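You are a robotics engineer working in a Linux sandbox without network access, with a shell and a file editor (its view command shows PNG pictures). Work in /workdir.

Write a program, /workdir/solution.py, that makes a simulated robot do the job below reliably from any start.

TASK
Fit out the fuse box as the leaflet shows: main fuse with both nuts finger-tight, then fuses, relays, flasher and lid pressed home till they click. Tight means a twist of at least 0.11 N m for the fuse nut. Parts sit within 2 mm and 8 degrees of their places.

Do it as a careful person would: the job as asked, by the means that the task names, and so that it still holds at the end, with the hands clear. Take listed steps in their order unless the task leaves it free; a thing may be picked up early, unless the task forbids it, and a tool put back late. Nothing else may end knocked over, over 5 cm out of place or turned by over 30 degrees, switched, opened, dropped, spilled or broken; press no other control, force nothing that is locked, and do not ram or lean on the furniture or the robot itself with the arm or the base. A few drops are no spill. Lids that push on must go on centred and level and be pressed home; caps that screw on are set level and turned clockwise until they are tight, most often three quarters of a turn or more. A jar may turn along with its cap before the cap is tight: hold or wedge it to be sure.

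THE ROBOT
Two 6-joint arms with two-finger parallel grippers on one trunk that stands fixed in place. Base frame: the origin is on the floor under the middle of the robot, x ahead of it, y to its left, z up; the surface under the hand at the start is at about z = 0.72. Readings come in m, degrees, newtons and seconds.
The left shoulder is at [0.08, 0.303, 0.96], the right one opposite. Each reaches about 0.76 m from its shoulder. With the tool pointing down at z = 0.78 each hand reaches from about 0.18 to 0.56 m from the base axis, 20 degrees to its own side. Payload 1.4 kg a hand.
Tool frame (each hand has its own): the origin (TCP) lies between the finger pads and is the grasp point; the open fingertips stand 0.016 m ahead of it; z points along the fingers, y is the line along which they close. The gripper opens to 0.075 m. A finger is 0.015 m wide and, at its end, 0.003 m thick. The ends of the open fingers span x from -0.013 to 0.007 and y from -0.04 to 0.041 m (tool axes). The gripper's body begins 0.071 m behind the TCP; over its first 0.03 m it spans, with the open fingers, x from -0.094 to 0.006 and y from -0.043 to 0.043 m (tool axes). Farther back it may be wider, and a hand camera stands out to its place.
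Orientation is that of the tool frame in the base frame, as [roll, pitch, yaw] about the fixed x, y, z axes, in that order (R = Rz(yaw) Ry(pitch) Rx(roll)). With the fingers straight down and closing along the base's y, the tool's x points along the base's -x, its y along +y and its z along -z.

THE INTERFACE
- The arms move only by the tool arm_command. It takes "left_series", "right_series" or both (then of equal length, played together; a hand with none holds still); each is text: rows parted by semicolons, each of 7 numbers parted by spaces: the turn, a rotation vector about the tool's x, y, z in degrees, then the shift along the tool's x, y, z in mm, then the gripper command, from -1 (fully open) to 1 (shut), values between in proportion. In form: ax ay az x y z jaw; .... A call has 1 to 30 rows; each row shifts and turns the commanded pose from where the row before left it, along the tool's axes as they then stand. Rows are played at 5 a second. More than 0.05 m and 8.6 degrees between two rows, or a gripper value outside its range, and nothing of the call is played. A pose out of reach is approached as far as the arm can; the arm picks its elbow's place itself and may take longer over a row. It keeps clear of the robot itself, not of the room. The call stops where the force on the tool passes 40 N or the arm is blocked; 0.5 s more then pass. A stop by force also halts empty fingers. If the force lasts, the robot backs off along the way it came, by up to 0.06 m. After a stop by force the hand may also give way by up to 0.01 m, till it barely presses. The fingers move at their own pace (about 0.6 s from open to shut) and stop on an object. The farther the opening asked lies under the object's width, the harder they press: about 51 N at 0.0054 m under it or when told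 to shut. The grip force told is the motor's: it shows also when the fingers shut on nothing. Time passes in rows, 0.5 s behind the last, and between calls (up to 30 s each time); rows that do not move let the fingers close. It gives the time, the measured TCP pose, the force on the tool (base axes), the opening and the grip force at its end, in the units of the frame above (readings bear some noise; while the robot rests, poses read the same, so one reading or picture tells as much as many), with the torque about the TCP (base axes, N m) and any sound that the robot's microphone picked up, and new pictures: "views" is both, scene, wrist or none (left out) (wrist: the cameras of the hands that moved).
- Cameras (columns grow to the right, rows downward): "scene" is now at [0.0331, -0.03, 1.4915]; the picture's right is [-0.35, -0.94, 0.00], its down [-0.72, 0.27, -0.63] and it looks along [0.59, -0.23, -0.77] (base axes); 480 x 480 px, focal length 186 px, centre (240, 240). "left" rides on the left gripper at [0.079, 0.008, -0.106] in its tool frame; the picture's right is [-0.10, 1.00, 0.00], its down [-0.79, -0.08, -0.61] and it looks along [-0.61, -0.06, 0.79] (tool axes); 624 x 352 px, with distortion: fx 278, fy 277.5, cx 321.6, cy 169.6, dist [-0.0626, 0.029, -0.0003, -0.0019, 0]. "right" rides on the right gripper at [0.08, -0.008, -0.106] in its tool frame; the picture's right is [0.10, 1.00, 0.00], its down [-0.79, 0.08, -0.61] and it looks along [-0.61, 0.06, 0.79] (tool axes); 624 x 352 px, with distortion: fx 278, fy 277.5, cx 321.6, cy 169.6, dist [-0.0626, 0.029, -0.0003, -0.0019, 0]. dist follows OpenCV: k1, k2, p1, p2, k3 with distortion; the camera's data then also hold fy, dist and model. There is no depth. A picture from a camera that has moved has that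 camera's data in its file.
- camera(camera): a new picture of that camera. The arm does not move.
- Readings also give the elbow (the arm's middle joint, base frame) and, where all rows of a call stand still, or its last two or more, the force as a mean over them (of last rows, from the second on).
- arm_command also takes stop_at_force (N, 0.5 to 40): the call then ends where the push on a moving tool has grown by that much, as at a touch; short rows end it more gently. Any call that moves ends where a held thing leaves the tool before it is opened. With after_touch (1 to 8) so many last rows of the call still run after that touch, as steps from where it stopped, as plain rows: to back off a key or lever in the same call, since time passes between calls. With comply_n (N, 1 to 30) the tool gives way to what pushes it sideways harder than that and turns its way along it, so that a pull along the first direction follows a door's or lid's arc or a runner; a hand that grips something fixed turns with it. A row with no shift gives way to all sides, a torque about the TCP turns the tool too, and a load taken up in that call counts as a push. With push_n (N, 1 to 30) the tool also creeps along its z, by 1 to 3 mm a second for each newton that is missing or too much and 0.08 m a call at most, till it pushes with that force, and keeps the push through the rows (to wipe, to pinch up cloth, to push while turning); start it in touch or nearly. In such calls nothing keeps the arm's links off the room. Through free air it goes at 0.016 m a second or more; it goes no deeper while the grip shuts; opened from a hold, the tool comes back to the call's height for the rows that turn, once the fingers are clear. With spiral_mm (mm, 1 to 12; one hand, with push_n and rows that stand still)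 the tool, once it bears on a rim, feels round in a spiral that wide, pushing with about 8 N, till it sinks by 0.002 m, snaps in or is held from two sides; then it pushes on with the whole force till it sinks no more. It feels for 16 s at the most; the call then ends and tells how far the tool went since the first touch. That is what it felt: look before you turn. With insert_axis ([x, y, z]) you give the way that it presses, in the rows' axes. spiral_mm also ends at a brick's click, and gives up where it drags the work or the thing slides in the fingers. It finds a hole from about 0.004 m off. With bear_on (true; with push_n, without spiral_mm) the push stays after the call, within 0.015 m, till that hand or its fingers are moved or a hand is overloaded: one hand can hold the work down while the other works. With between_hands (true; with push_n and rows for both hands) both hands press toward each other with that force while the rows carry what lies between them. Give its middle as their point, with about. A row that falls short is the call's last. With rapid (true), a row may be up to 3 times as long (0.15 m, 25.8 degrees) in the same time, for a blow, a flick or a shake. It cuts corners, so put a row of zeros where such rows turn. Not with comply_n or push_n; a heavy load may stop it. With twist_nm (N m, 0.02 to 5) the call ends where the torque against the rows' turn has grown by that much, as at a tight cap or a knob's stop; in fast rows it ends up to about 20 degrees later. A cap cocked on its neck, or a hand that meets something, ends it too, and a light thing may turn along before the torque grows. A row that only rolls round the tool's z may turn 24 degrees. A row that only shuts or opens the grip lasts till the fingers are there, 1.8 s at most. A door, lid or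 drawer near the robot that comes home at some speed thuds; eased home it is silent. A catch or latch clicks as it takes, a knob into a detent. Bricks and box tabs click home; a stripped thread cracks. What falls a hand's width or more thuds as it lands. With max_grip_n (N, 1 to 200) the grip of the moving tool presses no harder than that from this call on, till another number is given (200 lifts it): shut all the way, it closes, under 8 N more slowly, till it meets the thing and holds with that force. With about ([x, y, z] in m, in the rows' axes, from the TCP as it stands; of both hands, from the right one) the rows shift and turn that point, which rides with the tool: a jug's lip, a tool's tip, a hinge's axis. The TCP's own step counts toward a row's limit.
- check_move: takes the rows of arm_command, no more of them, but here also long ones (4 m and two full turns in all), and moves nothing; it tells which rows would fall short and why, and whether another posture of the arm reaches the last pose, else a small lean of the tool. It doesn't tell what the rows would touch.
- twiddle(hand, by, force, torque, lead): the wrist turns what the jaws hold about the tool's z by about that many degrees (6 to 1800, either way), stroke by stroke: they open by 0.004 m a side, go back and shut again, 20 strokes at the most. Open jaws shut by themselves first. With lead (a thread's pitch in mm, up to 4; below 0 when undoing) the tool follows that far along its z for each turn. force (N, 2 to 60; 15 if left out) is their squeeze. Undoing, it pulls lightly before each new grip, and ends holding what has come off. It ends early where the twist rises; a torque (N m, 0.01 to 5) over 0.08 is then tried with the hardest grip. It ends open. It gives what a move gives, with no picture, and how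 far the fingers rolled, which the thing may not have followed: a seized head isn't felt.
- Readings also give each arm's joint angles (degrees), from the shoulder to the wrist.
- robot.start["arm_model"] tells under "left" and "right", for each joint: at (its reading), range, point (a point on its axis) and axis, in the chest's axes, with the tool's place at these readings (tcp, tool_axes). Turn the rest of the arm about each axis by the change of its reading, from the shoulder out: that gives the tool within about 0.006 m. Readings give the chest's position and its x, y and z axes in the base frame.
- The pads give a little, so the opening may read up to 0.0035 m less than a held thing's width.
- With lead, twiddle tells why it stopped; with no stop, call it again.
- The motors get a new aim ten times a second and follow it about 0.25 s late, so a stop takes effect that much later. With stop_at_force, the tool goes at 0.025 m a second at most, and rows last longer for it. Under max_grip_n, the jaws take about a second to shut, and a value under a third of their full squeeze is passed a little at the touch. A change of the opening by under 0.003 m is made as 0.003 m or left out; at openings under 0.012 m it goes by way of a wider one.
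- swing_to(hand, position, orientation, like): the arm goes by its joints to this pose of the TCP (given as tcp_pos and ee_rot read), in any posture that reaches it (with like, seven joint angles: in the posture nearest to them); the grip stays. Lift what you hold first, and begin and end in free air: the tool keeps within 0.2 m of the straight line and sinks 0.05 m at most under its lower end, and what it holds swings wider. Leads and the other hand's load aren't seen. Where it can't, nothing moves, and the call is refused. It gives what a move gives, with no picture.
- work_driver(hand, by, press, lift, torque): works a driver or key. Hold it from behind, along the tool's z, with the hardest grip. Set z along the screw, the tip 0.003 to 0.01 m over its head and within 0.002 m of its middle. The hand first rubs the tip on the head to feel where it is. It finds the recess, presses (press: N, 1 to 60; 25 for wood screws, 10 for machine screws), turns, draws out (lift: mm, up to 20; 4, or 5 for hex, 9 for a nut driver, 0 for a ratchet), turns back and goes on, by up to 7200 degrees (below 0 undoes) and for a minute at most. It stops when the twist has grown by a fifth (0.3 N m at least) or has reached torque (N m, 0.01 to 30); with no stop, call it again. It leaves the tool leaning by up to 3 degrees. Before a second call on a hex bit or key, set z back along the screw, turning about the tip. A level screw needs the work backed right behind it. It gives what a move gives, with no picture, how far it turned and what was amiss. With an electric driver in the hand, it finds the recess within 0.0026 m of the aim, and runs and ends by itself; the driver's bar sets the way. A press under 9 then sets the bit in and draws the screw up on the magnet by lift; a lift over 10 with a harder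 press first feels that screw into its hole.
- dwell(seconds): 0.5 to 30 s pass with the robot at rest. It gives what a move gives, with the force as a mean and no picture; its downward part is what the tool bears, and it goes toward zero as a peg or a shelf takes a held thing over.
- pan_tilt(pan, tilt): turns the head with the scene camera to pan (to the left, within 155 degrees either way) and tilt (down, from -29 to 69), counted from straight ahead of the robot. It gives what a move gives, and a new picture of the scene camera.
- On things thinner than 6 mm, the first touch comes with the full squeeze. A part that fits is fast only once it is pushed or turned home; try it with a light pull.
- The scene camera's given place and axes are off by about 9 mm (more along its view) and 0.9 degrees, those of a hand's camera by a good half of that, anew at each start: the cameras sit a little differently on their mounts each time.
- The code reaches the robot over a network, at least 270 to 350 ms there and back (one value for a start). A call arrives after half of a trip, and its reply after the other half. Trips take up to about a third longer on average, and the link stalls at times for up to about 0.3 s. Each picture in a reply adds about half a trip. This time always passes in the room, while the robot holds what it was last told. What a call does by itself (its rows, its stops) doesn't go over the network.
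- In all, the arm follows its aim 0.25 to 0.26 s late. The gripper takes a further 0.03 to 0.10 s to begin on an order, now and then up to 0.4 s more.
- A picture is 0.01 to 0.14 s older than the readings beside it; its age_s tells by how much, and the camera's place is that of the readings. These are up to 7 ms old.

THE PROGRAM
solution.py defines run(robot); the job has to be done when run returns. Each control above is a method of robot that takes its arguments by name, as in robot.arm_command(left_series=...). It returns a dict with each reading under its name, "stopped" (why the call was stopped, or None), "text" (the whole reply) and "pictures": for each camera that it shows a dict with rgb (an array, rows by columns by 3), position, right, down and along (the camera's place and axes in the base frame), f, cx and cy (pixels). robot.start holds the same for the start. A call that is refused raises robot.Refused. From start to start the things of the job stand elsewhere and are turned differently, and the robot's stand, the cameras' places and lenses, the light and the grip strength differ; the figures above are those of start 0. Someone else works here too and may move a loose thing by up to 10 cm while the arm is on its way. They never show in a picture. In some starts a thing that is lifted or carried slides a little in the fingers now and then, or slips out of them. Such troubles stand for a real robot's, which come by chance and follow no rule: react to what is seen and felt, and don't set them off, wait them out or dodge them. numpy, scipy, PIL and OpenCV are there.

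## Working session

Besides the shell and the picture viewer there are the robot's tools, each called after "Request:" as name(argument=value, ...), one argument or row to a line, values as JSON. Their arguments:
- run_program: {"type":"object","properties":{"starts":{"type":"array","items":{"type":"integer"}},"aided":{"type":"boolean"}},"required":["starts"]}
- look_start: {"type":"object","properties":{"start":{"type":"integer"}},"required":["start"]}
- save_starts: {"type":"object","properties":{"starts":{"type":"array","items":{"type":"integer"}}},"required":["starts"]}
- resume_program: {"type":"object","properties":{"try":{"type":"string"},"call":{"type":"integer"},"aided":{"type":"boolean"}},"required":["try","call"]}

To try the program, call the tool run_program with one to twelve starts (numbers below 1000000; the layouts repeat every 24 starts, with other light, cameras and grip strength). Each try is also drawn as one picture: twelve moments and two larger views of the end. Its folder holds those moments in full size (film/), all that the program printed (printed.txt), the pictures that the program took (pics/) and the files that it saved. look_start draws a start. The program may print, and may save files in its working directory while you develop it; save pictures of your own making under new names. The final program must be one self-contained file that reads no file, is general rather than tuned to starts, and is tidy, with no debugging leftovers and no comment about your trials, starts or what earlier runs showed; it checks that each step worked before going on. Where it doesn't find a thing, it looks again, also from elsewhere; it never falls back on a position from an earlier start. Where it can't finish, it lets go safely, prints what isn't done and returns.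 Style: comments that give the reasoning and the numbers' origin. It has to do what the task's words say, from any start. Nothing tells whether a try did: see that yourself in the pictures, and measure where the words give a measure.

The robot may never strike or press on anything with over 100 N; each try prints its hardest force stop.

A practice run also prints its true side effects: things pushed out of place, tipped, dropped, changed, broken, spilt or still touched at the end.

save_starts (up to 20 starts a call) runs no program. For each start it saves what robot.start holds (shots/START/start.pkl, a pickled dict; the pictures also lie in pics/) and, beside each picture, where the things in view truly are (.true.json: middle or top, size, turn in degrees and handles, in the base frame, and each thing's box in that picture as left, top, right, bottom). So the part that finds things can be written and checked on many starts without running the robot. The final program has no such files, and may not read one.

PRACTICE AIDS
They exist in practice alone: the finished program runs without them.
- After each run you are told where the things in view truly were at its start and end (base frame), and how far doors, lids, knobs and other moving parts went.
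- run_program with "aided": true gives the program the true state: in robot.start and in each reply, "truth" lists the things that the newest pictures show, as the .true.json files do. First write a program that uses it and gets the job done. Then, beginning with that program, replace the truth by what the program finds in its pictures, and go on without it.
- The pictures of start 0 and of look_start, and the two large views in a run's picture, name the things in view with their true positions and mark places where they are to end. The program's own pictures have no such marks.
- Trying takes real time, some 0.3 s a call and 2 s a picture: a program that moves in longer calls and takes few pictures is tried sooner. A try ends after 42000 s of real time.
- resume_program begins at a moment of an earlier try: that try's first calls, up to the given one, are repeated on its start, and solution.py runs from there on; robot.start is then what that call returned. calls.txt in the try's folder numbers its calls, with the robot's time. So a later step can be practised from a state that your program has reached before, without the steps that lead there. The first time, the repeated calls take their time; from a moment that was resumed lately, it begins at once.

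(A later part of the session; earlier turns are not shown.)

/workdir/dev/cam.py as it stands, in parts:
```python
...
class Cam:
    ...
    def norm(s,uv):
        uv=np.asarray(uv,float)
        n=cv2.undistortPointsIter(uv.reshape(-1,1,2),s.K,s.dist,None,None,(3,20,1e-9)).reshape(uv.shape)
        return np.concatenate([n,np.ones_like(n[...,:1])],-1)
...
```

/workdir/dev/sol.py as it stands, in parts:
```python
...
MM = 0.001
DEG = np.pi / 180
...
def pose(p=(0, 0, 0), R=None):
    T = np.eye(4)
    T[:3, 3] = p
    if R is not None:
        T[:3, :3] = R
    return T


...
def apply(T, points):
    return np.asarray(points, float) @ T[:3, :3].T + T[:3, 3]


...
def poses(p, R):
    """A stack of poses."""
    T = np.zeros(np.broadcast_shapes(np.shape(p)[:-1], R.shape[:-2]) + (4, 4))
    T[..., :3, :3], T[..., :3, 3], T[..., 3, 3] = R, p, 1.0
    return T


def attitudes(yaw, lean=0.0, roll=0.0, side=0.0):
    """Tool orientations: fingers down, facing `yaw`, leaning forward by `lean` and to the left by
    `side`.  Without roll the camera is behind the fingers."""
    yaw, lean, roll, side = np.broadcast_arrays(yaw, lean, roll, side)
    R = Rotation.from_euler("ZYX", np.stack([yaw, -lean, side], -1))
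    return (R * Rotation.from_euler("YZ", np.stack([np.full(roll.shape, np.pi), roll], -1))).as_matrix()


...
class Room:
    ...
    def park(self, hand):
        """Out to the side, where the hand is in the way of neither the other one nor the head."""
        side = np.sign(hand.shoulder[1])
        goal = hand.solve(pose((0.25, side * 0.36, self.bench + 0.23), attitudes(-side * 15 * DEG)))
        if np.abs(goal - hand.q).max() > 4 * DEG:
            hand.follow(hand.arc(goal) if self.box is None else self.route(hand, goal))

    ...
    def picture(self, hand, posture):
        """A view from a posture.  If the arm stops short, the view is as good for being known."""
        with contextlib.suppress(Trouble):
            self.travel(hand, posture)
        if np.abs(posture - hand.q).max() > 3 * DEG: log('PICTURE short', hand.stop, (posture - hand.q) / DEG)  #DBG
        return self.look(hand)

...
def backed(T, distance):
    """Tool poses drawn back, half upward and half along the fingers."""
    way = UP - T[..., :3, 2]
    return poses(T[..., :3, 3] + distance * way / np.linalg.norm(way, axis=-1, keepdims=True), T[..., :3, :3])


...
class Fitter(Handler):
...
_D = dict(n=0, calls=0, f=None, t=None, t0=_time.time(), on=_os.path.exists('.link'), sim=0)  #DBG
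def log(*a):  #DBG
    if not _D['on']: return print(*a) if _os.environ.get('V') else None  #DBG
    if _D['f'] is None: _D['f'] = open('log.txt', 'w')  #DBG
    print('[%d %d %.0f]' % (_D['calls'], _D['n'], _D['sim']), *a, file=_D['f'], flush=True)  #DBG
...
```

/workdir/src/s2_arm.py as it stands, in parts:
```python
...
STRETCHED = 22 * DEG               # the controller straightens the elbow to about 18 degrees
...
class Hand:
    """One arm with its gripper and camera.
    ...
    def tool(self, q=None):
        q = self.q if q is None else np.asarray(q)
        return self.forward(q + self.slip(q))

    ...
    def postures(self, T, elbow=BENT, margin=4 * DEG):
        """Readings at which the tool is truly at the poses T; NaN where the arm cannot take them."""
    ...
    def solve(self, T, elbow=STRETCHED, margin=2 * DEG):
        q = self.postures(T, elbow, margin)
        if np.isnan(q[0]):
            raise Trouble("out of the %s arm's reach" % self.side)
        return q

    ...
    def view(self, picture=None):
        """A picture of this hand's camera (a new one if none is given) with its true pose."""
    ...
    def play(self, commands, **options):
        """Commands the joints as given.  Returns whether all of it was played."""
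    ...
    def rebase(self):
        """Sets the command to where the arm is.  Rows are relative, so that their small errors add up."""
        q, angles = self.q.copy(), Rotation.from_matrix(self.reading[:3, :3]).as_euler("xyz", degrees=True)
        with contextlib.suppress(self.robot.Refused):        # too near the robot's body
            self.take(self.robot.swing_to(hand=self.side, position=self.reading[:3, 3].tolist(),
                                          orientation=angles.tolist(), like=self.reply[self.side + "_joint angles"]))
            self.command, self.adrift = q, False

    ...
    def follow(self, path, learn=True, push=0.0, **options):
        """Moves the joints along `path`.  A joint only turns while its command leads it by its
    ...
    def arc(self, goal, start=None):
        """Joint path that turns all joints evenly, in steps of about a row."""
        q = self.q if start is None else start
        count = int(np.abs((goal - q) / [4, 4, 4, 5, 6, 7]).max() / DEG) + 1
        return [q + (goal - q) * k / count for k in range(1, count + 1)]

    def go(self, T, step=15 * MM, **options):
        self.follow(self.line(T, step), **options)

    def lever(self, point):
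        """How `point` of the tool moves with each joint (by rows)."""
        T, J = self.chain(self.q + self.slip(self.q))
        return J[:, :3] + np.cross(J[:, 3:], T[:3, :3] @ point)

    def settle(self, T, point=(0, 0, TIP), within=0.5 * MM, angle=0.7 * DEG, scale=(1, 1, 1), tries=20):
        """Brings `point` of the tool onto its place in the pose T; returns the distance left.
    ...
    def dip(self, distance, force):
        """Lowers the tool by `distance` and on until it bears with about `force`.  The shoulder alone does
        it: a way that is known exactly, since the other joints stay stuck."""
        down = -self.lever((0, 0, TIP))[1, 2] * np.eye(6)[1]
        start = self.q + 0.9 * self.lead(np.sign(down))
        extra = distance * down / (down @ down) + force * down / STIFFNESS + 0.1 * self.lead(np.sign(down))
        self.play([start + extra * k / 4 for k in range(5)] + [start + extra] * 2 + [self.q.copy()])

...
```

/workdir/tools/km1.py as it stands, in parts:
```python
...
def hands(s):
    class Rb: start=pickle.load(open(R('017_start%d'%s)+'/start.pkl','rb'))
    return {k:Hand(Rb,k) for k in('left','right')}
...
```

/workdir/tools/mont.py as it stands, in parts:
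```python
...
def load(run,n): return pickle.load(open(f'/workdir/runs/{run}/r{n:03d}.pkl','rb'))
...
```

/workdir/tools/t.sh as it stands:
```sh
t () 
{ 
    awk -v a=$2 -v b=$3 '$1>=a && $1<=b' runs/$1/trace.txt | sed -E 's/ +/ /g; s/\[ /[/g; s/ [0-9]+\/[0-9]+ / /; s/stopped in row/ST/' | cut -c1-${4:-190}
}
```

```bash
cd /workdir && source tools/t.sh; t 040_start12 32 39 150; ls tools
```

```text
32 56.6 send l tip [715.18 215.55 768.56] q [1.8 79.02 33.21 26.1 61.89 -27.47] F [3.2 -0.2 0.5] M [-0.01 0.02 0.02] op 0.0306 0.1 
33 58.2 send l tip [721.14 214.22 778.59] q [1.89 78.87 31.9 26.12 61.89 -27.49] F [-0.4 -0.3 -0.3] M [-0.01 -0.01 0. ] op 0.0306 0.0 
34 59.9 send l tip [720.6 214.28 778.37] q [1.88 78.86 31.88 26.3 61.89 -27.47] F [0.7 0.4 0.2] M [0.01 -0.01 -0.02] op 0.0306 0.0 
35 61.5 send l tip [718.13 214.99 767.38] q [1.82 80.02 31.51 26.41 61.87 -27.48] F [1.3 0.2 -1. ] M [-0.04 -0.06 -0.02] op 0.0306 0.1 
36 63.2 send l tip [717.69 213.21 765.96] q [1.98 79.76 32.57 25.39 61.87 -27.47] F [5. -0.2 0.3] M [0.01 0.02 0. ] op 0.0306 0.1 
37 65.1 send l tip [722.82 219.74 783.23] q [1.42 78.21 32.49 25.68 61.89 -27.49] F [-3.5 -0.2 1.4] M [0. -0.04 0.02] op 0.0306 0.0 
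38 66.7 send l tip [722.83 219.74 783.3 ] q [1.42 78.21 32.49 25.69 61.89 -27.49] F [-3.07 -0.1 0.18] M [0.01 -0.05 0.04] op 0.0 39.4 
39 68.3 send l tip [722.82 219.74 783.23] q [1.42 78.21 32.49 25.68 61.89 -27.49] F [-3.04 0.13 0.51] M [-0.01 -0.05 -0.01] op 0.031 0.1 
ba0.py
ba1.py
ba2.py
boxes.py
build
cal0.py
cal1.py
cal2.py
col0.py
cp
dims.py
dips.py
ed
fing0.py
fing1.py
km0.py
km1.py
km2.py
km3.py
km4.py
km5.py
km6.py
km7.py
km8.py
last
layouts.py
lid.py
mont.py
mos.py
off.py
plot.py
probes.py
rec.py
recal.py
shots
smos.py
story
sub.py
t.sh
t_box.py
tau.py
tcol.py
tdim.py
tfind.py
thead.py
theld.py
tmiss.py
truth.py
vis0.py
vm.py
vv
```

View /workdir/pics/a.png

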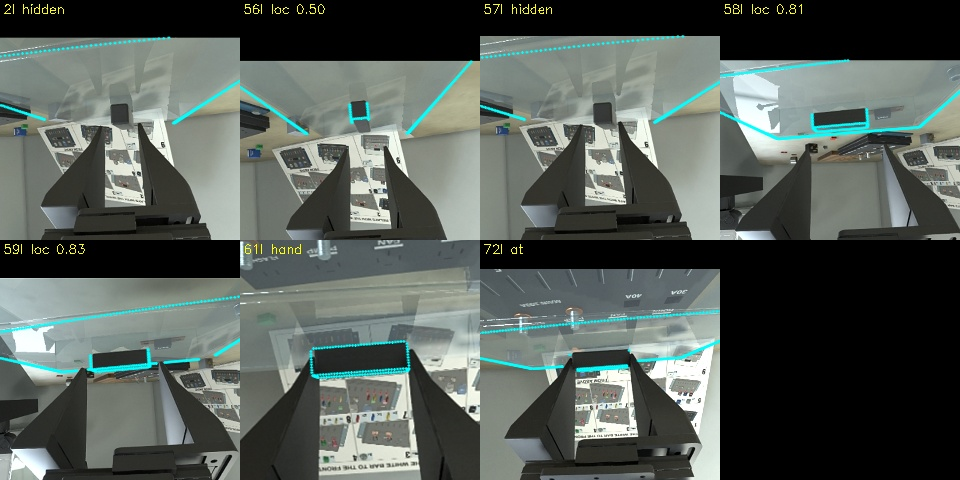

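```bash
cd /workdir && cat > dev/e16.py <<'E'

def run(robot):
    s = int(_os.getcwd().split('start')[-1]); r = Fitter(robot); _D['limit'] = 12 * 60
    rng = np.random.default_rng(s); K = []; R = []
    kick = Hand.kick
    def k2(self, step, **o):
        q, lead = self.q.copy(), self.lead(np.sign(step)); kick(self, step, **o); K.append((q, step, lead, self.q - q))
    Hand.kick = k2
    h = r.hands[s % 2]; side = np.sign(h.shoulder[1])
    try:
        for h2 in r.hands: r.park(h2)
        for rep in range(9):
          for elbow in (60, 42, 35, 30, 25):
            ds = np.arange(0.3, 0.75, 0.002); head = -side * rng.uniform(35, 50) * DEG
            T = poses(np.c_[h.shoulder[0] + ds * np.cos(head), h.shoulder[1] + ds * np.sin(head), 0 * ds + 0.84], attitudes(head, 30 * DEG))
            q = h.postures(T, STRETCHED); k = np.nanargmin(np.abs(q[:, 2] - elbow * DEG)); T = T[k]
            h.follow(h.arc(h.solve(backed(T, 0.035)) if not np.isnan(h.postures(backed(T, 0.035), STRETCHED)[0]) else q[k])); h.rebase()
            for j in range(2):
                try:
                    T2 = pose(rng.normal(0, 1, 3) * MM) @ backed(T, (6 - 6 * j) * MM)
                    if j == 0: h.go(T2)
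                    n = len(K); left = h.settle(T2); R.append((elbow, len(K) - n, left))
                except Trouble as e: log(e)
            _pk.dump((K, R), open('k.pkl', 'wb'))
    except _Stop: pass
E
tools/ed dev/e16.py <<'E'
cut('s2','''        T may be a function that tells the pose from a new picture.  The wrist''','''    def dip(self''','''        T may be a function that tells the pose from a new picture.  Each step of a joint lands a little
        off, so as few joints move as will do: the wrist is left alone once it is within `angle`, and the
        large joints make up for it.  `scale` weighs the error along the base's axes.
        """
        options = {"views": "wrist"} if callable(T) else {}
        if callable(T):
            self.play([self.command], **options)
        for attempt in range(tries + 1):
            goal = T(self.view(self.reply["pictures"][self.side])) if callable(T) else T
            error, step = (apply(goal, point) - apply(self.tool(), point)) * scale, self.solve(goal) - self.q
            step *= np.abs(step) > angle * np.array([np.inf, np.inf, np.inf, 1, 0.7, 0.7]) * (1 + 0.15 * attempt)
            if (np.linalg.norm(error) < within and not step.any()) or attempt == tries:
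                log('settled', attempt, error / MM)  #DBG
                return np.linalg.norm(error)
            J, within = self.lever(point) * scale, within * 1.08
            error -= step @ J
            for joints in [], [0], [1], [0, 1], [0, 2], [1, 2], [0, 1, 2]:
                turns = np.linalg.solve(J[joints] @ J[joints].T + 1e-4 * np.eye(len(joints)), J[joints] @ error)
                if np.linalg.norm(error - turns @ J[joints]) < 0.7 * within:
                    break
            step[joints] = turns
            self.kick(step, **options)

''')
E
```

```text
(no output)
```

Request:
run_program(
  starts=[12,11,3,16],
)

```text
start 12: the program ran to its end; ended at 838 s after 508 calls; force stops 0; side effects: none; picture: runs/041_start12/film.png
truly, at the start (base frame, m): main fuse middle [0.539, 0.206, 0.726], turned 22.0 degrees; ten amp fuse middle [0.317, -0.158, 0.722], turned 65.0 degrees; fifteen amp fuse middle [0.675, -0.315, 0.722], turned -158.0 degrees; twenty amp fuse middle [0.48, 0.077, 0.722], turned 140.0 degrees; ten amp fuse middle [0.479, 0.032, 0.722], turned 174.0 degrees; thirty amp fuse middle [0.404, 0.074, 0.722], turned -160.0 degrees; five amp fuse middle [0.344, -0.219, 0.722], turned 79.0 degrees; twenty amp fuse middle [0.392, -0.404, 0.722], turned 65.0 degrees; horn relay middle [0.42, -0.037, 0.734], turned 60.0 degrees; fan relay middle [0.763, -0.31, 0.734], turned -35.0 degrees; pump relay middle [0.736, 0.055, 0.734], turned 80.0 degrees; flasher unit middle [0.34, -0.289, 0.734], turned -89.0 degrees; cartridge fuse middle [0.398, -0.288, 0.726], turned 83.0 degrees; cartridge fuse middle [0.752, -0.226, 0.726], turned -178.0 degrees; fuse nut middle [0.459, -0.073, 0.725], turned -160.0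 degrees; fuse nut middle [0.578, 0.315, 0.725], turned -161.0 degrees
truly, at the end (base frame, m): main fuse middle [0.539, 0.206, 0.726], turned 22.0 degrees; ten amp fuse middle [0.317, -0.158, 0.722], turned 65.0 degrees; fifteen amp fuse middle [0.675, -0.315, 0.722], turned -158.0 degrees; twenty amp fuse middle [0.48, 0.077, 0.722], turned 140.0 degrees; ten amp fuse middle [0.479, 0.032, 0.722], turned 174.0 degrees; thirty amp fuse middle [0.404, 0.074, 0.722], turned -160.0 degrees; five amp fuse middle [0.344, -0.219, 0.722], turned 79.0 degrees; twenty amp fuse middle [0.392, -0.404, 0.722], turned 65.0 degrees; horn relay middle [0.42, -0.037, 0.734], turned 60.0 degrees; fan relay middle [0.763, -0.31, 0.734], turned -35.0 degrees; flasher unit middle [0.34, -0.289, 0.734], turned -89.0 degrees; cartridge fuse middle [0.398, -0.288, 0.726], turned 83.0 degrees; cartridge fuse middle [0.752, -0.226, 0.726], turned -178.0 degrees; fuse nut middle [0.459, -0.073, 0.725], turned -160.0 degrees; fuse nut middle [0.578, 0.315, 0.725], turned -161.0 degrees; fuse box lid middle [0.716, 0.219, 0.749], turned 144.0 degrees

start 11: the program ran to its end; ended at 831 s after 513 calls; force stops 0; side effects: none; picture: runs/041_start11/film.png
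truly, at the start (base frame, m): main fuse middle [0.376, 0.184, 0.726], turned -157.0 degrees; ten amp fuse middle [0.458, 0.093, 0.722], turned 142.0 degrees; fifteen amp fuse middle [0.439, 0.027, 0.722], turned 178.0 degrees; ten amp fuse middle [0.427, 0.125, 0.722], turned 43.0 degrees; thirty amp fuse middle [0.718, 0.154, 0.722], turned -165.0 degrees; fifteen amp fuse middle [0.654, -0.008, 0.722], turned 143.0 degrees; five amp fuse middle [0.333, 0.04, 0.722], turned 114.0 degrees; twenty amp fuse middle [0.41, 0.038, 0.722], turned -163.0 degrees; horn relay middle [0.565, -0.04, 0.737], turned -83.0 degrees; fan relay middle [0.53, 0.22, 0.737], turned 97.0 degrees; pump relay middle [0.633, -0.349, 0.734], turned -17.0 degrees; flasher unit middle [0.358, -0.16, 0.734], turned 94.0 degrees; cartridge fuse middle [0.5, -0.332, 0.726], turned 111.0 degrees; cartridge fuse middle [0.437, -0.024, 0.726], turned -107.0 degrees; fuse nut middle [0.548, 0.31, 0.725], turned 115.0 degrees; fuse nut middle [0.393, 0.059, 0.725], turned -14.0 degrees
truly, at the end (base frame, m): main fuse middle [0.376, 0.184, 0.726], turned -157.0 degrees; ten amp fuse middle [0.458, 0.093, 0.722], turned 142.0 degrees; fifteen amp fuse middle [0.439, 0.027, 0.722], turned 178.0 degrees; ten amp fuse middle [0.427, 0.125, 0.722], turned 43.0 degrees; thirty amp fuse middle [0.718, 0.154, 0.722], turned -165.0 degrees; five amp fuse middle [0.333, 0.04, 0.722], turned 114.0 degrees; twenty amp fuse middle [0.41, 0.038, 0.722], turned -163.0 degrees; horn relay middle [0.565, -0.04, 0.737], turned -83.0 degrees; fan relay middle [0.53, 0.22, 0.737], turned 97.0 degrees; pump relay middle [0.633, -0.349, 0.734], turned -17.0 degrees; flasher unit middle [0.358, -0.16, 0.734],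 turned 94.0 degrees; cartridge fuse middle [0.5, -0.332, 0.726], turned 111.0 degrees; cartridge fuse middle [0.437, -0.024, 0.726], turned -107.0 degrees; fuse nut middle [0.548, 0.31, 0.725], turned 115.0 degrees; fuse nut middle [0.393, 0.059, 0.725], turned -14.0 degrees; fuse box lid middle [0.372, 0.375, 0.749], turned -5.0 degrees

start 3: the program ran to its end; ended at 841 s after 501 calls; force stops 0; side effects: none; picture: runs/041_start3/film.png
truly, at the start (base frame, m): main fuse middle [0.268, 0.255, 0.726], turned -102.0 degrees; ten amp fuse middle [0.617, -0.233, 0.722], turned -136.0 degrees; fifteen amp fuse middle [0.625, -0.338, 0.722], turned 114.0 degrees; twenty amp fuse middle [0.619, -0.176, 0.722], turned -163.0 degrees; ten amp fuse middle [0.451, -0.165, 0.726], turned 90.0 degrees; thirty amp fuse middle [0.36, -0.146, 0.722], turned -64.0 degrees; fifteen amp fuse middle [0.297, -0.241, 0.722], turned -12.0 degrees; five amp fuse middle [0.623, -0.122, 0.722], turned -152.0 degrees; twenty amp fuse middle [0.281, -0.309, 0.722], turned -39.0 degrees; horn relay middle [0.353, -0.421, 0.734], turned -37.0 degrees; fan relay middle [0.613, 0.019, 0.734], turned 42.0 degrees; pump relay middle [0.609, -0.049, 0.734], turned 36.0 degrees; flasher unit middle [0.304, -0.076, 0.734], turned -170.0 degrees; cartridge fuse middle [0.5, -0.442, 0.726], turned 111.0 degrees; cartridge fuse middle [0.651, -0.425, 0.726], turned -102.0 degrees; fuse nut middle [0.347, 0.01, 0.725], turned -167.0 degrees
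truly, at the end (base frame, m): main fuse middle [0.268, 0.255, 0.726], turned -102.0 degrees; ten amp fuse middle [0.451, -0.165, 0.726], turned 90.0 degrees; thirty amp fuse middle [0.36, -0.146, 0.722], turned -64.0 degrees; fifteen amp fuse middle [0.297, -0.241, 0.722], turned -12.0 degrees; five amp fuse middle [0.623, -0.122, 0.722], turned -152.0 degrees; twenty amp fuse middle [0.281, -0.309, 0.722], turned -39.0 degrees; horn relay middle [0.353, -0.421, 0.734], turned -37.0 degrees; fan relay middle [0.613, 0.019, 0.734], turned 42.0 degrees; pump relay middle [0.609, -0.049, 0.734], turned 36.0 degrees; flasher unit middle [0.304, -0.076, 0.734], turned -170.0 degrees; cartridge fuse middle [0.5, -0.442, 0.726], turned 111.0 degrees; cartridge fuse middle [0.651, -0.425, 0.726], turned -102.0 degrees; fuse nut middle [0.347, 0.01, 0.725], turned -167.0 degrees; fuse nut middle [0.257, -0.081, 0.725], turned -115.0 degrees; fuse box lid middle [0.527, 0.196, 0.749], turned 75.0 degrees; fuse box leaflet middle [0.767, -0.078, 0.853], turned -94.0 degrees

start 16: the program ran to its end; ended at 841 s after 485 calls; force stops 0; side effects: none; picture: runs/041_start16/film.png
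truly, at the start (base frame, m): main fuse middle [0.53, 0.153, 0.726], turned -71.0 degrees; ten amp fuse middle [0.379, -0.106, 0.722], turned 24.0 degrees; fifteen amp fuse middle [0.238, -0.396, 0.722], turned 1.0 degrees; twenty amp fuse middle [0.376, -0.152, 0.722], turned 73.0 degrees; ten amp fuse middle [0.621, -0.393, 0.722], turned -115.0 degrees; thirty amp fuse middle [0.494, -0.071, 0.726], turned 63.0 degrees; fifteen amp fuse middle [0.707, -0.488, 0.722], turned -125.0 degrees; five amp fuse middle [0.6, -0.34, 0.722], turned -142.0 degrees; twenty amp fuse middle [0.351, -0.266, 0.722], turned 45.0 degrees; horn relay middle [0.643, -0.495, 0.734], turned 9.0 degrees; fan relay middle [0.619, -0.556, 0.734], turned -134.0 degrees; pump relay middle [0.255, -0.273, 0.734], turned 126.0 degrees; flasher unit middle [0.458, -0.645, 0.734], turned -120.0 degrees; cartridge fuse middle [0.298, -0.541, 0.726], turned -82.0 degrees; cartridge fuse middle [0.204, -0.358, 0.726], turned 138.0 degrees; fuse nut middle [0.346, -0.191, 0.725], turned 33.0 degrees
truly, at the end (base frame, m): ten amp fuse middle [0.379, -0.106, 0.722], turned 24.0 degrees; fifteen amp fuse middle [0.238, -0.396, 0.722], turned 1.0 degrees; twenty amp fuse middle [0.376, -0.152, 0.722], turned 73.0 degrees; ten amp fuse middle [0.621, -0.393, 0.722], turned -115.0 degrees; thirty amp fuse middle [0.494, -0.071, 0.726], turned 63.0 degrees; fifteen amp fuse middle [0.707, -0.488, 0.722], turned -125.0 degrees; five amp fuse middle [0.6, -0.34, 0.722], turned -142.0 degrees; twenty amp fuse middle [0.351, -0.266, 0.722], turned 45.0 degrees; horn relay middle [0.643, -0.495, 0.734], turned 9.0 degrees; fan relay middle [0.619, -0.556, 0.734], turned -134.0 degrees; pump relay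 middle [0.255, -0.273, 0.734], turned 126.0 degrees; flasher unit middle [0.458, -0.645, 0.734], turned -120.0 degrees; cartridge fuse middle [0.298, -0.541, 0.726], turned -82.0 degrees; cartridge fuse middle [0.204, -0.358, 0.726], turned 138.0 degrees; fuse nut middle [0.346, -0.191, 0.725], turned 33.0 degrees; fuse nut middle [0.631, -0.271, 0.725], turned 73.0 degrees
```

```bash
cd /workdir && cat > tools/kicks.py <<'E'
import pickle,sys,glob,numpy as np
np.set_printoptions(precision=2,suppress=True,linewidth=200)
D=np.pi/180
for f in sorted(glob.glob('runs/%s*/k.pkl'%sys.argv[1])):
    K,R=pickle.load(open(f,'rb')); R=np.array(R); K=np.array(K)/D
    print(f, ' | '.join('%d: n%.1f max%d err%.2f/%.1f'%(e,R[R[:,0]==e,1].mean(),R[R[:,0]==e,1].max(),R[R[:,0]==e,2].mean()*1e3,R[R[:,0]==e,2].max()*1e3) for e in (60,42,35,30,25) if (R[:,0]==e).any()))
    for j in range(4):
        out=[]
        for lo,hi in ((50,99),(38,50),(32.5,38),(27.5,32.5),(0,27.5)):
            m=(K[:,0,2]>lo)&(K[:,0,2]<=hi); s,g=K[m,1,j],K[m,3,j]
            sh=(s!=0)&(abs(s)<.35); lg=abs(s)>=.35; z=s==0
            r=lambda x: np.sqrt((x**2).mean()) if len(x) else np.nan
            out.append('%.2f(%d) %.2f(%d) %.2f'%(r((g-s)[sh]),sh.sum(),r((g-s)[lg]),lg.sum(),r(g[z])))
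        print('  j%d lead %.2f'%(j+1,abs(K[:,2,j])[K[:,2,j]!=0].mean()),' | '.join(out))
E
python3 tools/kicks.py 041 2>/dev/null
```

```text
runs/041_start11/k.pkl 60: n8.8 max12 err0.82/1.1 | 42: n8.4 max19 err0.94/2.0 | 35: n10.5 max20 err0.73/1.2 | 30: n10.8 max18 err0.88/1.7 | 25: n14.1 max20 err5.27/17.0
  j1 lead 0.51 0.06(42) nan(0) 0.03 | 0.04(47) nan(0) 0.03 | 0.05(43) nan(0) 0.03 | 0.08(65) nan(0) 0.09 | 0.08(60) 0.31(1) 0.08
  j2 lead 2.31 0.13(67) 0.32(8) 0.04 | 0.14(37) 0.45(30) 0.07 | 0.30(42) 0.49(20) 0.14 | 0.32(32) 0.70(34) 0.06 | 0.47(19) 0.64(44) 0.10
  j3 lead 1.47 0.41(14) 0.42(20) 0.07 | 0.40(20) 0.54(29) 0.21 | 0.28(15) 0.70(33) 0.55 | 0.76(14) 0.76(57) 0.60 | 1.21(2) 1.35(64) 1.89
  j4 lead 1.21 nan(0) 0.03(1) 0.05 | nan(0) 0.67(1) 0.11 | nan(0) 0.12(3) 0.20 | nan(0) 0.60(5) 0.22 | nan(0) 0.61(12) 0.56
runs/041_start12/k.pkl 60: n7.7 max16 err0.78/1.4 | 42: n9.1 max16 err0.95/1.5 | 35: n7.8 max11 err0.73/1.0 | 30: n11.8 max20 err1.49/5.9 | 25: n15.0 max20 err2.44/8.3
  j1 lead 0.47 0.06(35) nan(0) 0.04 | 0.07(46) nan(0) 0.05 | 0.09(41) 0.11(1) 0.07 | 0.12(83) 0.37(1) 0.11 | 0.14(77) 0.18(2) 0.09
  j2 lead 2.24 0.18(44) 0.44(22) 0.06 | 0.22(31) 0.49(20) 0.14 | 0.14(17) 0.68(14) 0.03 | 0.42(33) 0.52(50) 0.03 | 0.87(16) 1.07(65) 0.19
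  j3 lead 1.19 0.28(22) 0.51(28) 0.09 | 0.64(15) 0.67(34) 0.36 | 0.45(13) 0.90(29) 0.43 | 1.33(6) 1.29(80) 1.02 | 3.55(2) 2.06(95) 1.67
  j4 lead 1.72 nan(0) 0.46(1) 0.04 | nan(0) 0.10(3) 0.17 | nan(0) 0.68(7) 0.17 | nan(0) 0.44(9) 0.33 | nan(0) 0.70(22) 0.75
runs/041_start16/k.pkl 60: n6.4 max11 err0.61/1.0 | 42: n11.0 max18 err0.62/1.2 | 35: n8.8 max14 err0.84/1.4 | 30: n9.4 max19 err0.86/2.2 | 25: n20.0 max20 err5.74/12.0
  j1 lead 0.56 0.06(32) nan(0) 0.04 | 0.04(47) nan(0) 0.03 | 0.04(43) nan(0) 0.04 | 0.06(52) nan(0) 0.03 | 0.03(38) nan(0) 0.04
  j2 lead 2.18 0.13(27) 0.36(13) 0.01 | 0.18(38) 0.52(22) 0.03 | 0.21(29) 0.51(17) 0.04 | 0.23(19) 0.65(41) 0.08 | 0.29(24) 0.59(57) 0.22
  j3 lead 1.13 0.45(5) 0.47(23) 0.01 | 0.45(16) 0.59(48) 0.31 | 0.58(13) 0.66(38) 0.48 | 1.00(11) 1.06(64) 0.84 | 0.75(2) 1.48(78) 1.38
  j4 lead 1.20 nan(0) 0.13(1) 0.03 | nan(0) nan(0) 0.06 | nan(0) 0.22(1) 0.13 | nan(0) 0.72(7) 0.32 | nan(0) 0.44(13) 0.49
runs/041_start3/k.pkl 60: n8.0 max12 err0.71/1.1 | 42: n7.6 max15 err0.80/1.3 | 35: n10.4 max20 err1.04/2.9 | 30: n13.4 max20 err3.20/12.9 | 25: n15.1 max20 err2.26/6.8
  j1 lead 0.65 0.06(27) nan(0) 0.03 | 0.04(34) nan(0) 0.04 | 0.04(45) nan(0) 0.03 | 0.04(57) 0.02(1) 0.04 | 0.04(57) 0.15(1) 0.04
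  j2 lead 2.19 0.14(39) 0.63(18) 0.01 | 0.24(32) 0.56(9) 0.05 | 0.41(28) 0.71(30) 0.14 | 0.29(37) 0.52(32) 0.21 | 0.48(27) 0.62(37) 0.10
  j3 lead 1.28 0.39(13) 0.57(18) 0.03 | 0.57(11) 0.57(31) 0.24 | 1.09(7) 1.07(59) 0.80 | 0.57(7) 1.08(75) 1.05 | 1.20(7) 1.41(85) 1.74
  j4 lead 1.47 nan(0) 0.38(3) 0.03 | nan(0) 0.25(2) 0.09 | nan(0) 0.30(4) 0.26 | nan(0) 0.54(12) 0.30 | nan(0) 0.82(12) 0.47
```

```bash
cd /workdir && python3 - <<'E'
import pickle,sys,glob,numpy as np
np.set_printoptions(precision=2,suppress=True,linewidth=200)
D=np.pi/180
for f in sorted(glob.glob('runs/041*/k.pkl'))[1::2]:
    K,R=pickle.load(open(f,'rb')); K=np.array(K)/D
    idx=np.flatnonzero((K[:,0,2]<32.5)&(K[:,0,2]>27))[:30]
    for i in idx: print(i,'%.2f'%K[i,0,2],'step',K[i,1,1:4],'lead',K[i,2,1:4],'got',K[i,3,1:4])
E
```

```text
46 31.97 step [ 0.24  0.4  -0.  ] lead [ 2.05  1.45 -0.  ] got [ 0.03  1.32 -0.09]
50 32.29 step [-0.    0.47 -0.  ] lead [-0.    1.15 -0.  ] got [ 0.01  0.7  -0.  ]
60 30.79 step [-1.56 -0.77  0.  ] lead [-2.34 -1.79 -0.  ] got [-2.09  0.6  -0.21]
61 31.38 step [ 0.5  -1.22  0.  ] lead [ 2.24 -2.09 -0.  ] got [ 1.22 -2.8   0.08]
62 28.58 step [-0.66  1.43  0.  ] lead [-2.07  0.73 -0.  ] got [-0.89  3.24 -0.05]
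63 31.82 step [ 0.15 -1.66  0.  ] lead [ 1.94 -1.79 -0.  ] got [ 0.31 -3.23  0.15]
64 28.60 step [0.   1.25 0.  ] lead [-0.    0.43 -0.  ] got [-0.02  1.   -0.09]
65 29.60 step [0.   0.33 0.  ] lead [-0.    0.56 -0.  ] got [-0.01  1.69 -0.1 ]
66 31.29 step [ 0.   -1.28  0.  ] lead [-0.   -1.49 -0.  ] got [ 0.01 -2.39  0.3 ]
67 28.90 step [0.   0.93 0.  ] lead [-0.   0.1 -0. ] got [-0.01  1.58 -0.04]
68 30.47 step [ 0.   -0.61  0.  ] lead [-0.   -1.19 -0.  ] got [ 0.   -0.71  0.19]
69 29.77 step [ 1.44 -1.43 -0.  ] lead [ 1.77 -1.14 -0.  ] got [ 1.24 -1.96  0.15]
70 27.81 step [ 0.33  0.27 -0.  ] lead [ 1.88  0.1  -0.  ] got [0.79 0.6  0.01]
71 28.41 step [-0.48 -0.31 -0.  ] lead [-1.95 -0.88 -0.  ] got [-0.03 -2.02  0.48]
73 29.99 step [-0.18 -0.78  0.  ] lead [-2.25 -0.28 -0.  ] got [ 0.01 -1.09  0.2 ]
74 28.77 step [ 0.51 -0.27 -0.  ] lead [ 1.61 -0.1  -0.  ] got [ 1.34 -2.67  0.91]
76 28.98 step [-0.37 -0.95 -0.  ] lead [-2.83 -0.1  -0.  ] got [-0.32 -0.76  0.2 ]
77 28.22 step [ 0.14 -0.55 -0.  ] lead [ 1.31 -0.19 -0.  ] got [ 1.1  -1.51  0.59]
79 28.29 step [-0.72 -0.67 -0.  ] lead [-3.15 -0.1  -0.  ] got [-1.51  0.5  -0.19]
80 28.79 step [ 0.68 -0.94 -0.  ] lead [ 0.71 -0.4  -0.  ] got [ 0.01 -1.1   0.09]
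81 27.69 step [ 0.75  0.   -0.  ] lead [ 1.01 -0.   -0.  ] got [ 0.67 -0.4   0.02]
82 27.30 step [-0.    0.49 -0.  ] lead [-0.   0.4 -0. ] got [ 0.01  0.3  -0.1 ]
83 27.60 step [ 0.15  0.   -0.  ] lead [ 1.05 -0.   -0.  ] got [-0.02  0.19  0.01]
84 27.79 step [ 2.6  -3.86  1.24] lead [ 1.22 -0.32  0.74] got [ 2.63 -3.29  1.18]
144 28.67 step [-0.14  0.44  0.  ] lead [-2.71  0.1  -0.  ] got [-0.38  2.52 -0.27]
145 31.19 step [ 0.66 -2.99  0.95] lead [ 2.16 -1.2   1.41] got [ 0.45 -3.06  0.72]
146 28.12 step [0.   0.46 0.  ] lead [-0.   0.1 -0. ] got [-0.04  2.48 -0.41]
147 30.60 step [-0.22 -1.44  0.  ] lead [-2.47 -1.16 -0.  ] got [-0.51 -2.41  0.2 ]
148 28.19 step [0.49 0.59 0.  ] lead [ 2.26  0.1  -0.  ] got [ 0.69  1.2  -0.09]
149 29.38 step [-0.27 -0.45  0.  ] lead [-2.17 -0.86 -0.  ] got [-1.07  1.11 -0.12]
49 32.49 step [-0.74  1.09  0.  ] lead [-2.95  0.1  -0.  ] got [-0.91  1.71  0.32]
57 31.99 step [ 0.33  0.86 -0.  ] lead [ 1.91  0.1  -0.  ] got [0.04 1.1  0.07]
59 30.39 step [-1.11  1.29 -0.  ] lead [-2.64  0.1  -0.  ] got [-0.81  0.99  0.17]
60 31.38 step [-0.14  0.   -0.  ] lead [-2.79 -0.   -0.  ] got [-0.03  0.23  0.1 ]
61 31.61 step [-0.28  0.   -0.  ] lead [-2.9 -0.  -0. ] got [-0.36 -0.44 -0.01]
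62 31.17 step [ 0.36  0.   -0.  ] lead [ 1.6 -0.  -0. ] got [ 0.1  -1.78  0.44]
63 29.39 step [ 0.47  1.28 -0.  ] lead [ 1.73  0.25 -0.  ] got [1.46 0.83 0.4 ]
64 30.23 step [-2.4   3.42 -2.39] lead [-2.82  0.48 -1.41] got [-3.52  5.   -3.19]
68 29.10 step [-0.76  0.24  0.  ] lead [-2.34  0.18 -0.  ] got [-1.6  -0.11  0.09]
69 28.99 step [0.9 0.2 0. ] lead [ 1.4   0.52 -0.  ] got [ 1.42  0.71 -0.01]
70 29.70 step [-0.54 -0.47  0.  ] lead [-2.04 -1.17 -0.  ] got [-0.84  0.7  -0.37]
71 30.40 step [ 0.   -0.56  0.  ] lead [-0.   -1.47 -0.  ] got [ 0.03 -0.9  -0.12]
72 29.50 step [0.   0.36 0.  ] lead [-0.   0.1 -0. ] got [0.05 0.37 0.09]
73 29.86 step [-0.07 -0.    0.  ] lead [-1.89 -0.   -0.  ] got [-0.05  0.94  0.02]
74 30.80 step [ 0.   -0.99  0.  ] lead [-0.   -1.29 -0.  ] got [ 0.01 -0.8  -0.21]
75 30.00 step [-0.08 -0.    0.  ] lead [-1.92 -0.   -0.  ] got [-0.09 -1.5   0.4 ]
76 28.50 step [0.24 0.99 0.  ] lead [ 1.14  0.1  -0.  ] got [ 0.48 -0.02  0.19]
77 28.49 step [-0.    0.57  0.  ] lead [-0.   0.4 -0. ] got [-0.29 -0.4  -0.1 ]
78 28.09 step [0.   1.42 0.  ] lead [-0.   0.7 -0. ] got [0.42 1.33 0.24]
79 29.42 step [-0.  -0.6 -0. ] lead [-0.   -1.39 -0.  ] got [ 0.09 -0.42  0.07]
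80 29.01 step [-0.24  0.   -0.  ] lead [-1.9 -0.  -0. ] got [-0.22 -0.11  0.1 ]
81 28.90 step [ 2.51 -3.57  1.03] lead [ 0.89 -1.48  0.93] got [ 2.12 -5.09  1.19]
86 28.07 step [ 0.  -2.2  0. ] lead [-0.   -2.07 -0.  ] got [ 0.01 -0.68  0.04]
87 27.39 step [ 0.   -1.56  0.  ] lead [-0.   -2.37 -0.  ] got [ 0.01 -3.3   0.29]
103 27.47 step [-0.29 -1.25  0.  ] lead [-2.21 -2.6  -0.  ] got [-0.65 -0.86  0.12]
105 27.17 step [ 0.17 -0.85  0.  ] lead [ 2.16 -2.6  -0.  ] got [ 0.04 -1.36  0.03]
107 28.17 step [ 0.76 -3.12  1.45] lead [ 2.48 -2.35  0.91] got [ 0.23 -2.55  0.47]
109 28.00 step [-0.36 -1.05  0.  ] lead [-1.85 -2.6  -0.  ] got [-0.09 -0.7   0.09]
110 27.30 step [ 0.  -0.8  0. ] lead [-0.  -2.6 -0. ] got [ 0.    0.39 -0.21]
111 27.69 step [-0.35 -0.6   0.  ] lead [-1.99 -2.6  -0.  ] got [-0.59 -0.07 -0.16]
```

```bash
cd /workdir && cat > tools/kicks2.py <<'E'
import pickle,sys,glob,numpy as np
from scipy.optimize import least_squares
np.set_printoptions(precision=2,suppress=True,linewidth=200)
D=np.pi/180
for f in sorted(glob.glob('runs/%s*/k.pkl'%sys.argv[1])):
    K,R=pickle.load(open(f,'rb')); K=np.array(K)/D; print(f)
    for lo,hi in ((50,99),(38,50),(32.5,38),(27.5,32.5),(0,27.5)):
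        m=(K[:,0,2]>lo)&(K[:,0,2]<=hi)&(abs(K[:,1,2])>=.35); k=K[m]; c=k[:,1]+k[:,2]; 
        long2=abs(k[:,1,1])>=.35
        A=np.c_[c[:,2],np.sign(c[:,2]),np.ones(len(c)),c[:,1]*long2,c[:,1]*~long2,c[:,1]**2*long2/3,c[:,3],abs(c[:,0])]
        x=np.linalg.lstsq(A,k[:,3,2],rcond=None)[0]
        only=(k[:,1,1]==0)
        print('  ',lo,m.sum(),x,'res %.2f'%(A@x-k[:,3,2]).std(),'elbow only %.2f (%d)'%((A@x-k[:,3,2])[only].std(),only.sum()))
E
python3 tools/kicks2.py 041; sed -n 100,104p runs/041_start12/calls.txt | cut -c1-400; grep -n "def between" -A6 src/s1_geom.py
```

```text
runs/041_start11/k.pkl
   50 20 [ 0.67 -0.58  0.33  0.12 -0.12 -0.07 -0.19 -0.17] res 0.24 elbow only 0.26 (5)
   38 29 [ 0.45 -0.53  0.48  0.05 -0.14 -0.18 -0.42 -0.16] res 0.53 elbow only 0.56 (12)
   32.5 33 [ 0.21  0.29  0.11 -0.04 -0.07 -0.15 -0.09  0.86] res 0.67 elbow only 0.69 (11)
   27.5 57 [ 0.22  0.18  0.19 -0.05 -0.03 -0.05 -0.42  0.39] res 0.74 elbow only 0.67 (20)
   0 64 [ 0.51 -0.4   0.39 -0.11 -0.07  0.15 -0.11 -0.63] res 1.35 elbow only 1.06 (23)
runs/041_start12/k.pkl
   50 28 [ 0.64 -0.35  0.56  0.2  -0.05 -0.18 -0.36 -0.9 ] res 0.27 elbow only 0.18 (5)
   38 34 [ 0.72 -0.66  0.39 -0.07  0.12 -0.22 -0.15  0.04] res 0.56 elbow only 0.54 (13)
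   32.5 29 [ 0.11  0.51  0.07 -0.21 -0.17 -0.02 -0.4   0.08] res 0.64 elbow only 0.48 (14)
   27.5 80 [ 0.01  1.04 -0.11 -0.27 -0.11  0.03 -0.13  0.58] res 1.20 elbow only 1.15 (26)
   0 95 [ 0.56 -0.25  0.51 -0.38 -0.11 -0.19 -0.15 -0.1 ] res 1.91 elbow only 1.83 (28)
runs/041_start16/k.pkl
   50 23 [ 0.76 -0.61  0.26 -0.02 -0.09  0.04 -0.2  -0.24] res 0.27 elbow only 0.34 (9)
   38 48 [ 0.23  0.4   0.34  0.02 -0.03  0.02  0.   -0.26] res 0.58 elbow only 0.55 (20)
   32.5 38 [ 0.14  0.37  0.14 -0.2  -0.01 -0.09 -0.26  0.39] res 0.67 elbow only 0.67 (17)
   27.5 64 [ 0.67 -0.21 -0.23 -0.08 -0.35  0.05 -0.16  0.97] res 0.96 elbow only 0.70 (18)
   0 78 [ 0.31  0.39 -0.26 -0.15  0.06  0.01 -0.36  0.56] res 1.50 elbow only 1.75 (26)
runs/041_start3/k.pkl
   50 18 [ 0.88 -0.56  0.01  0.02 -0.08  0.03  0.01  0.11] res 0.24 elbow only 0.16 (3)
   38 31 [ 0.39  0.27  0.3   0.14 -0.02 -0.09  0.17 -0.23] res 0.46 elbow only 0.50 (14)
   32.5 59 [ 0.53  0.05  0.35 -0.15 -0.11 -0.07 -0.25  0.59] res 0.97 elbow only 0.97 (23)
   27.5 75 [ 0.19  0.54  0.49 -0.05 -0.11  0.07 -0.38 -0.2 ] res 1.04 elbow only 0.93 (32)
   0 85 [-0.08  1.02  0.24 -0.02 -0.02  0.14 -0.79 -0.67] res 1.38 elbow only 1.44 (37)
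100 167.6 s arm_command
101 168.9 s arm_command
102 170.5 s arm_command
103 172.6 s arm_command
104 174.0 s arm_command
68:def between(A, B):
69-    """The six numbers that nudge A into B."""
70-    D = inv(A) @ B
71-    return np.r_[D[:3, 3], rotvec(D[:3, :3])]
72-
73-
74-def blend(A, B, s):
```

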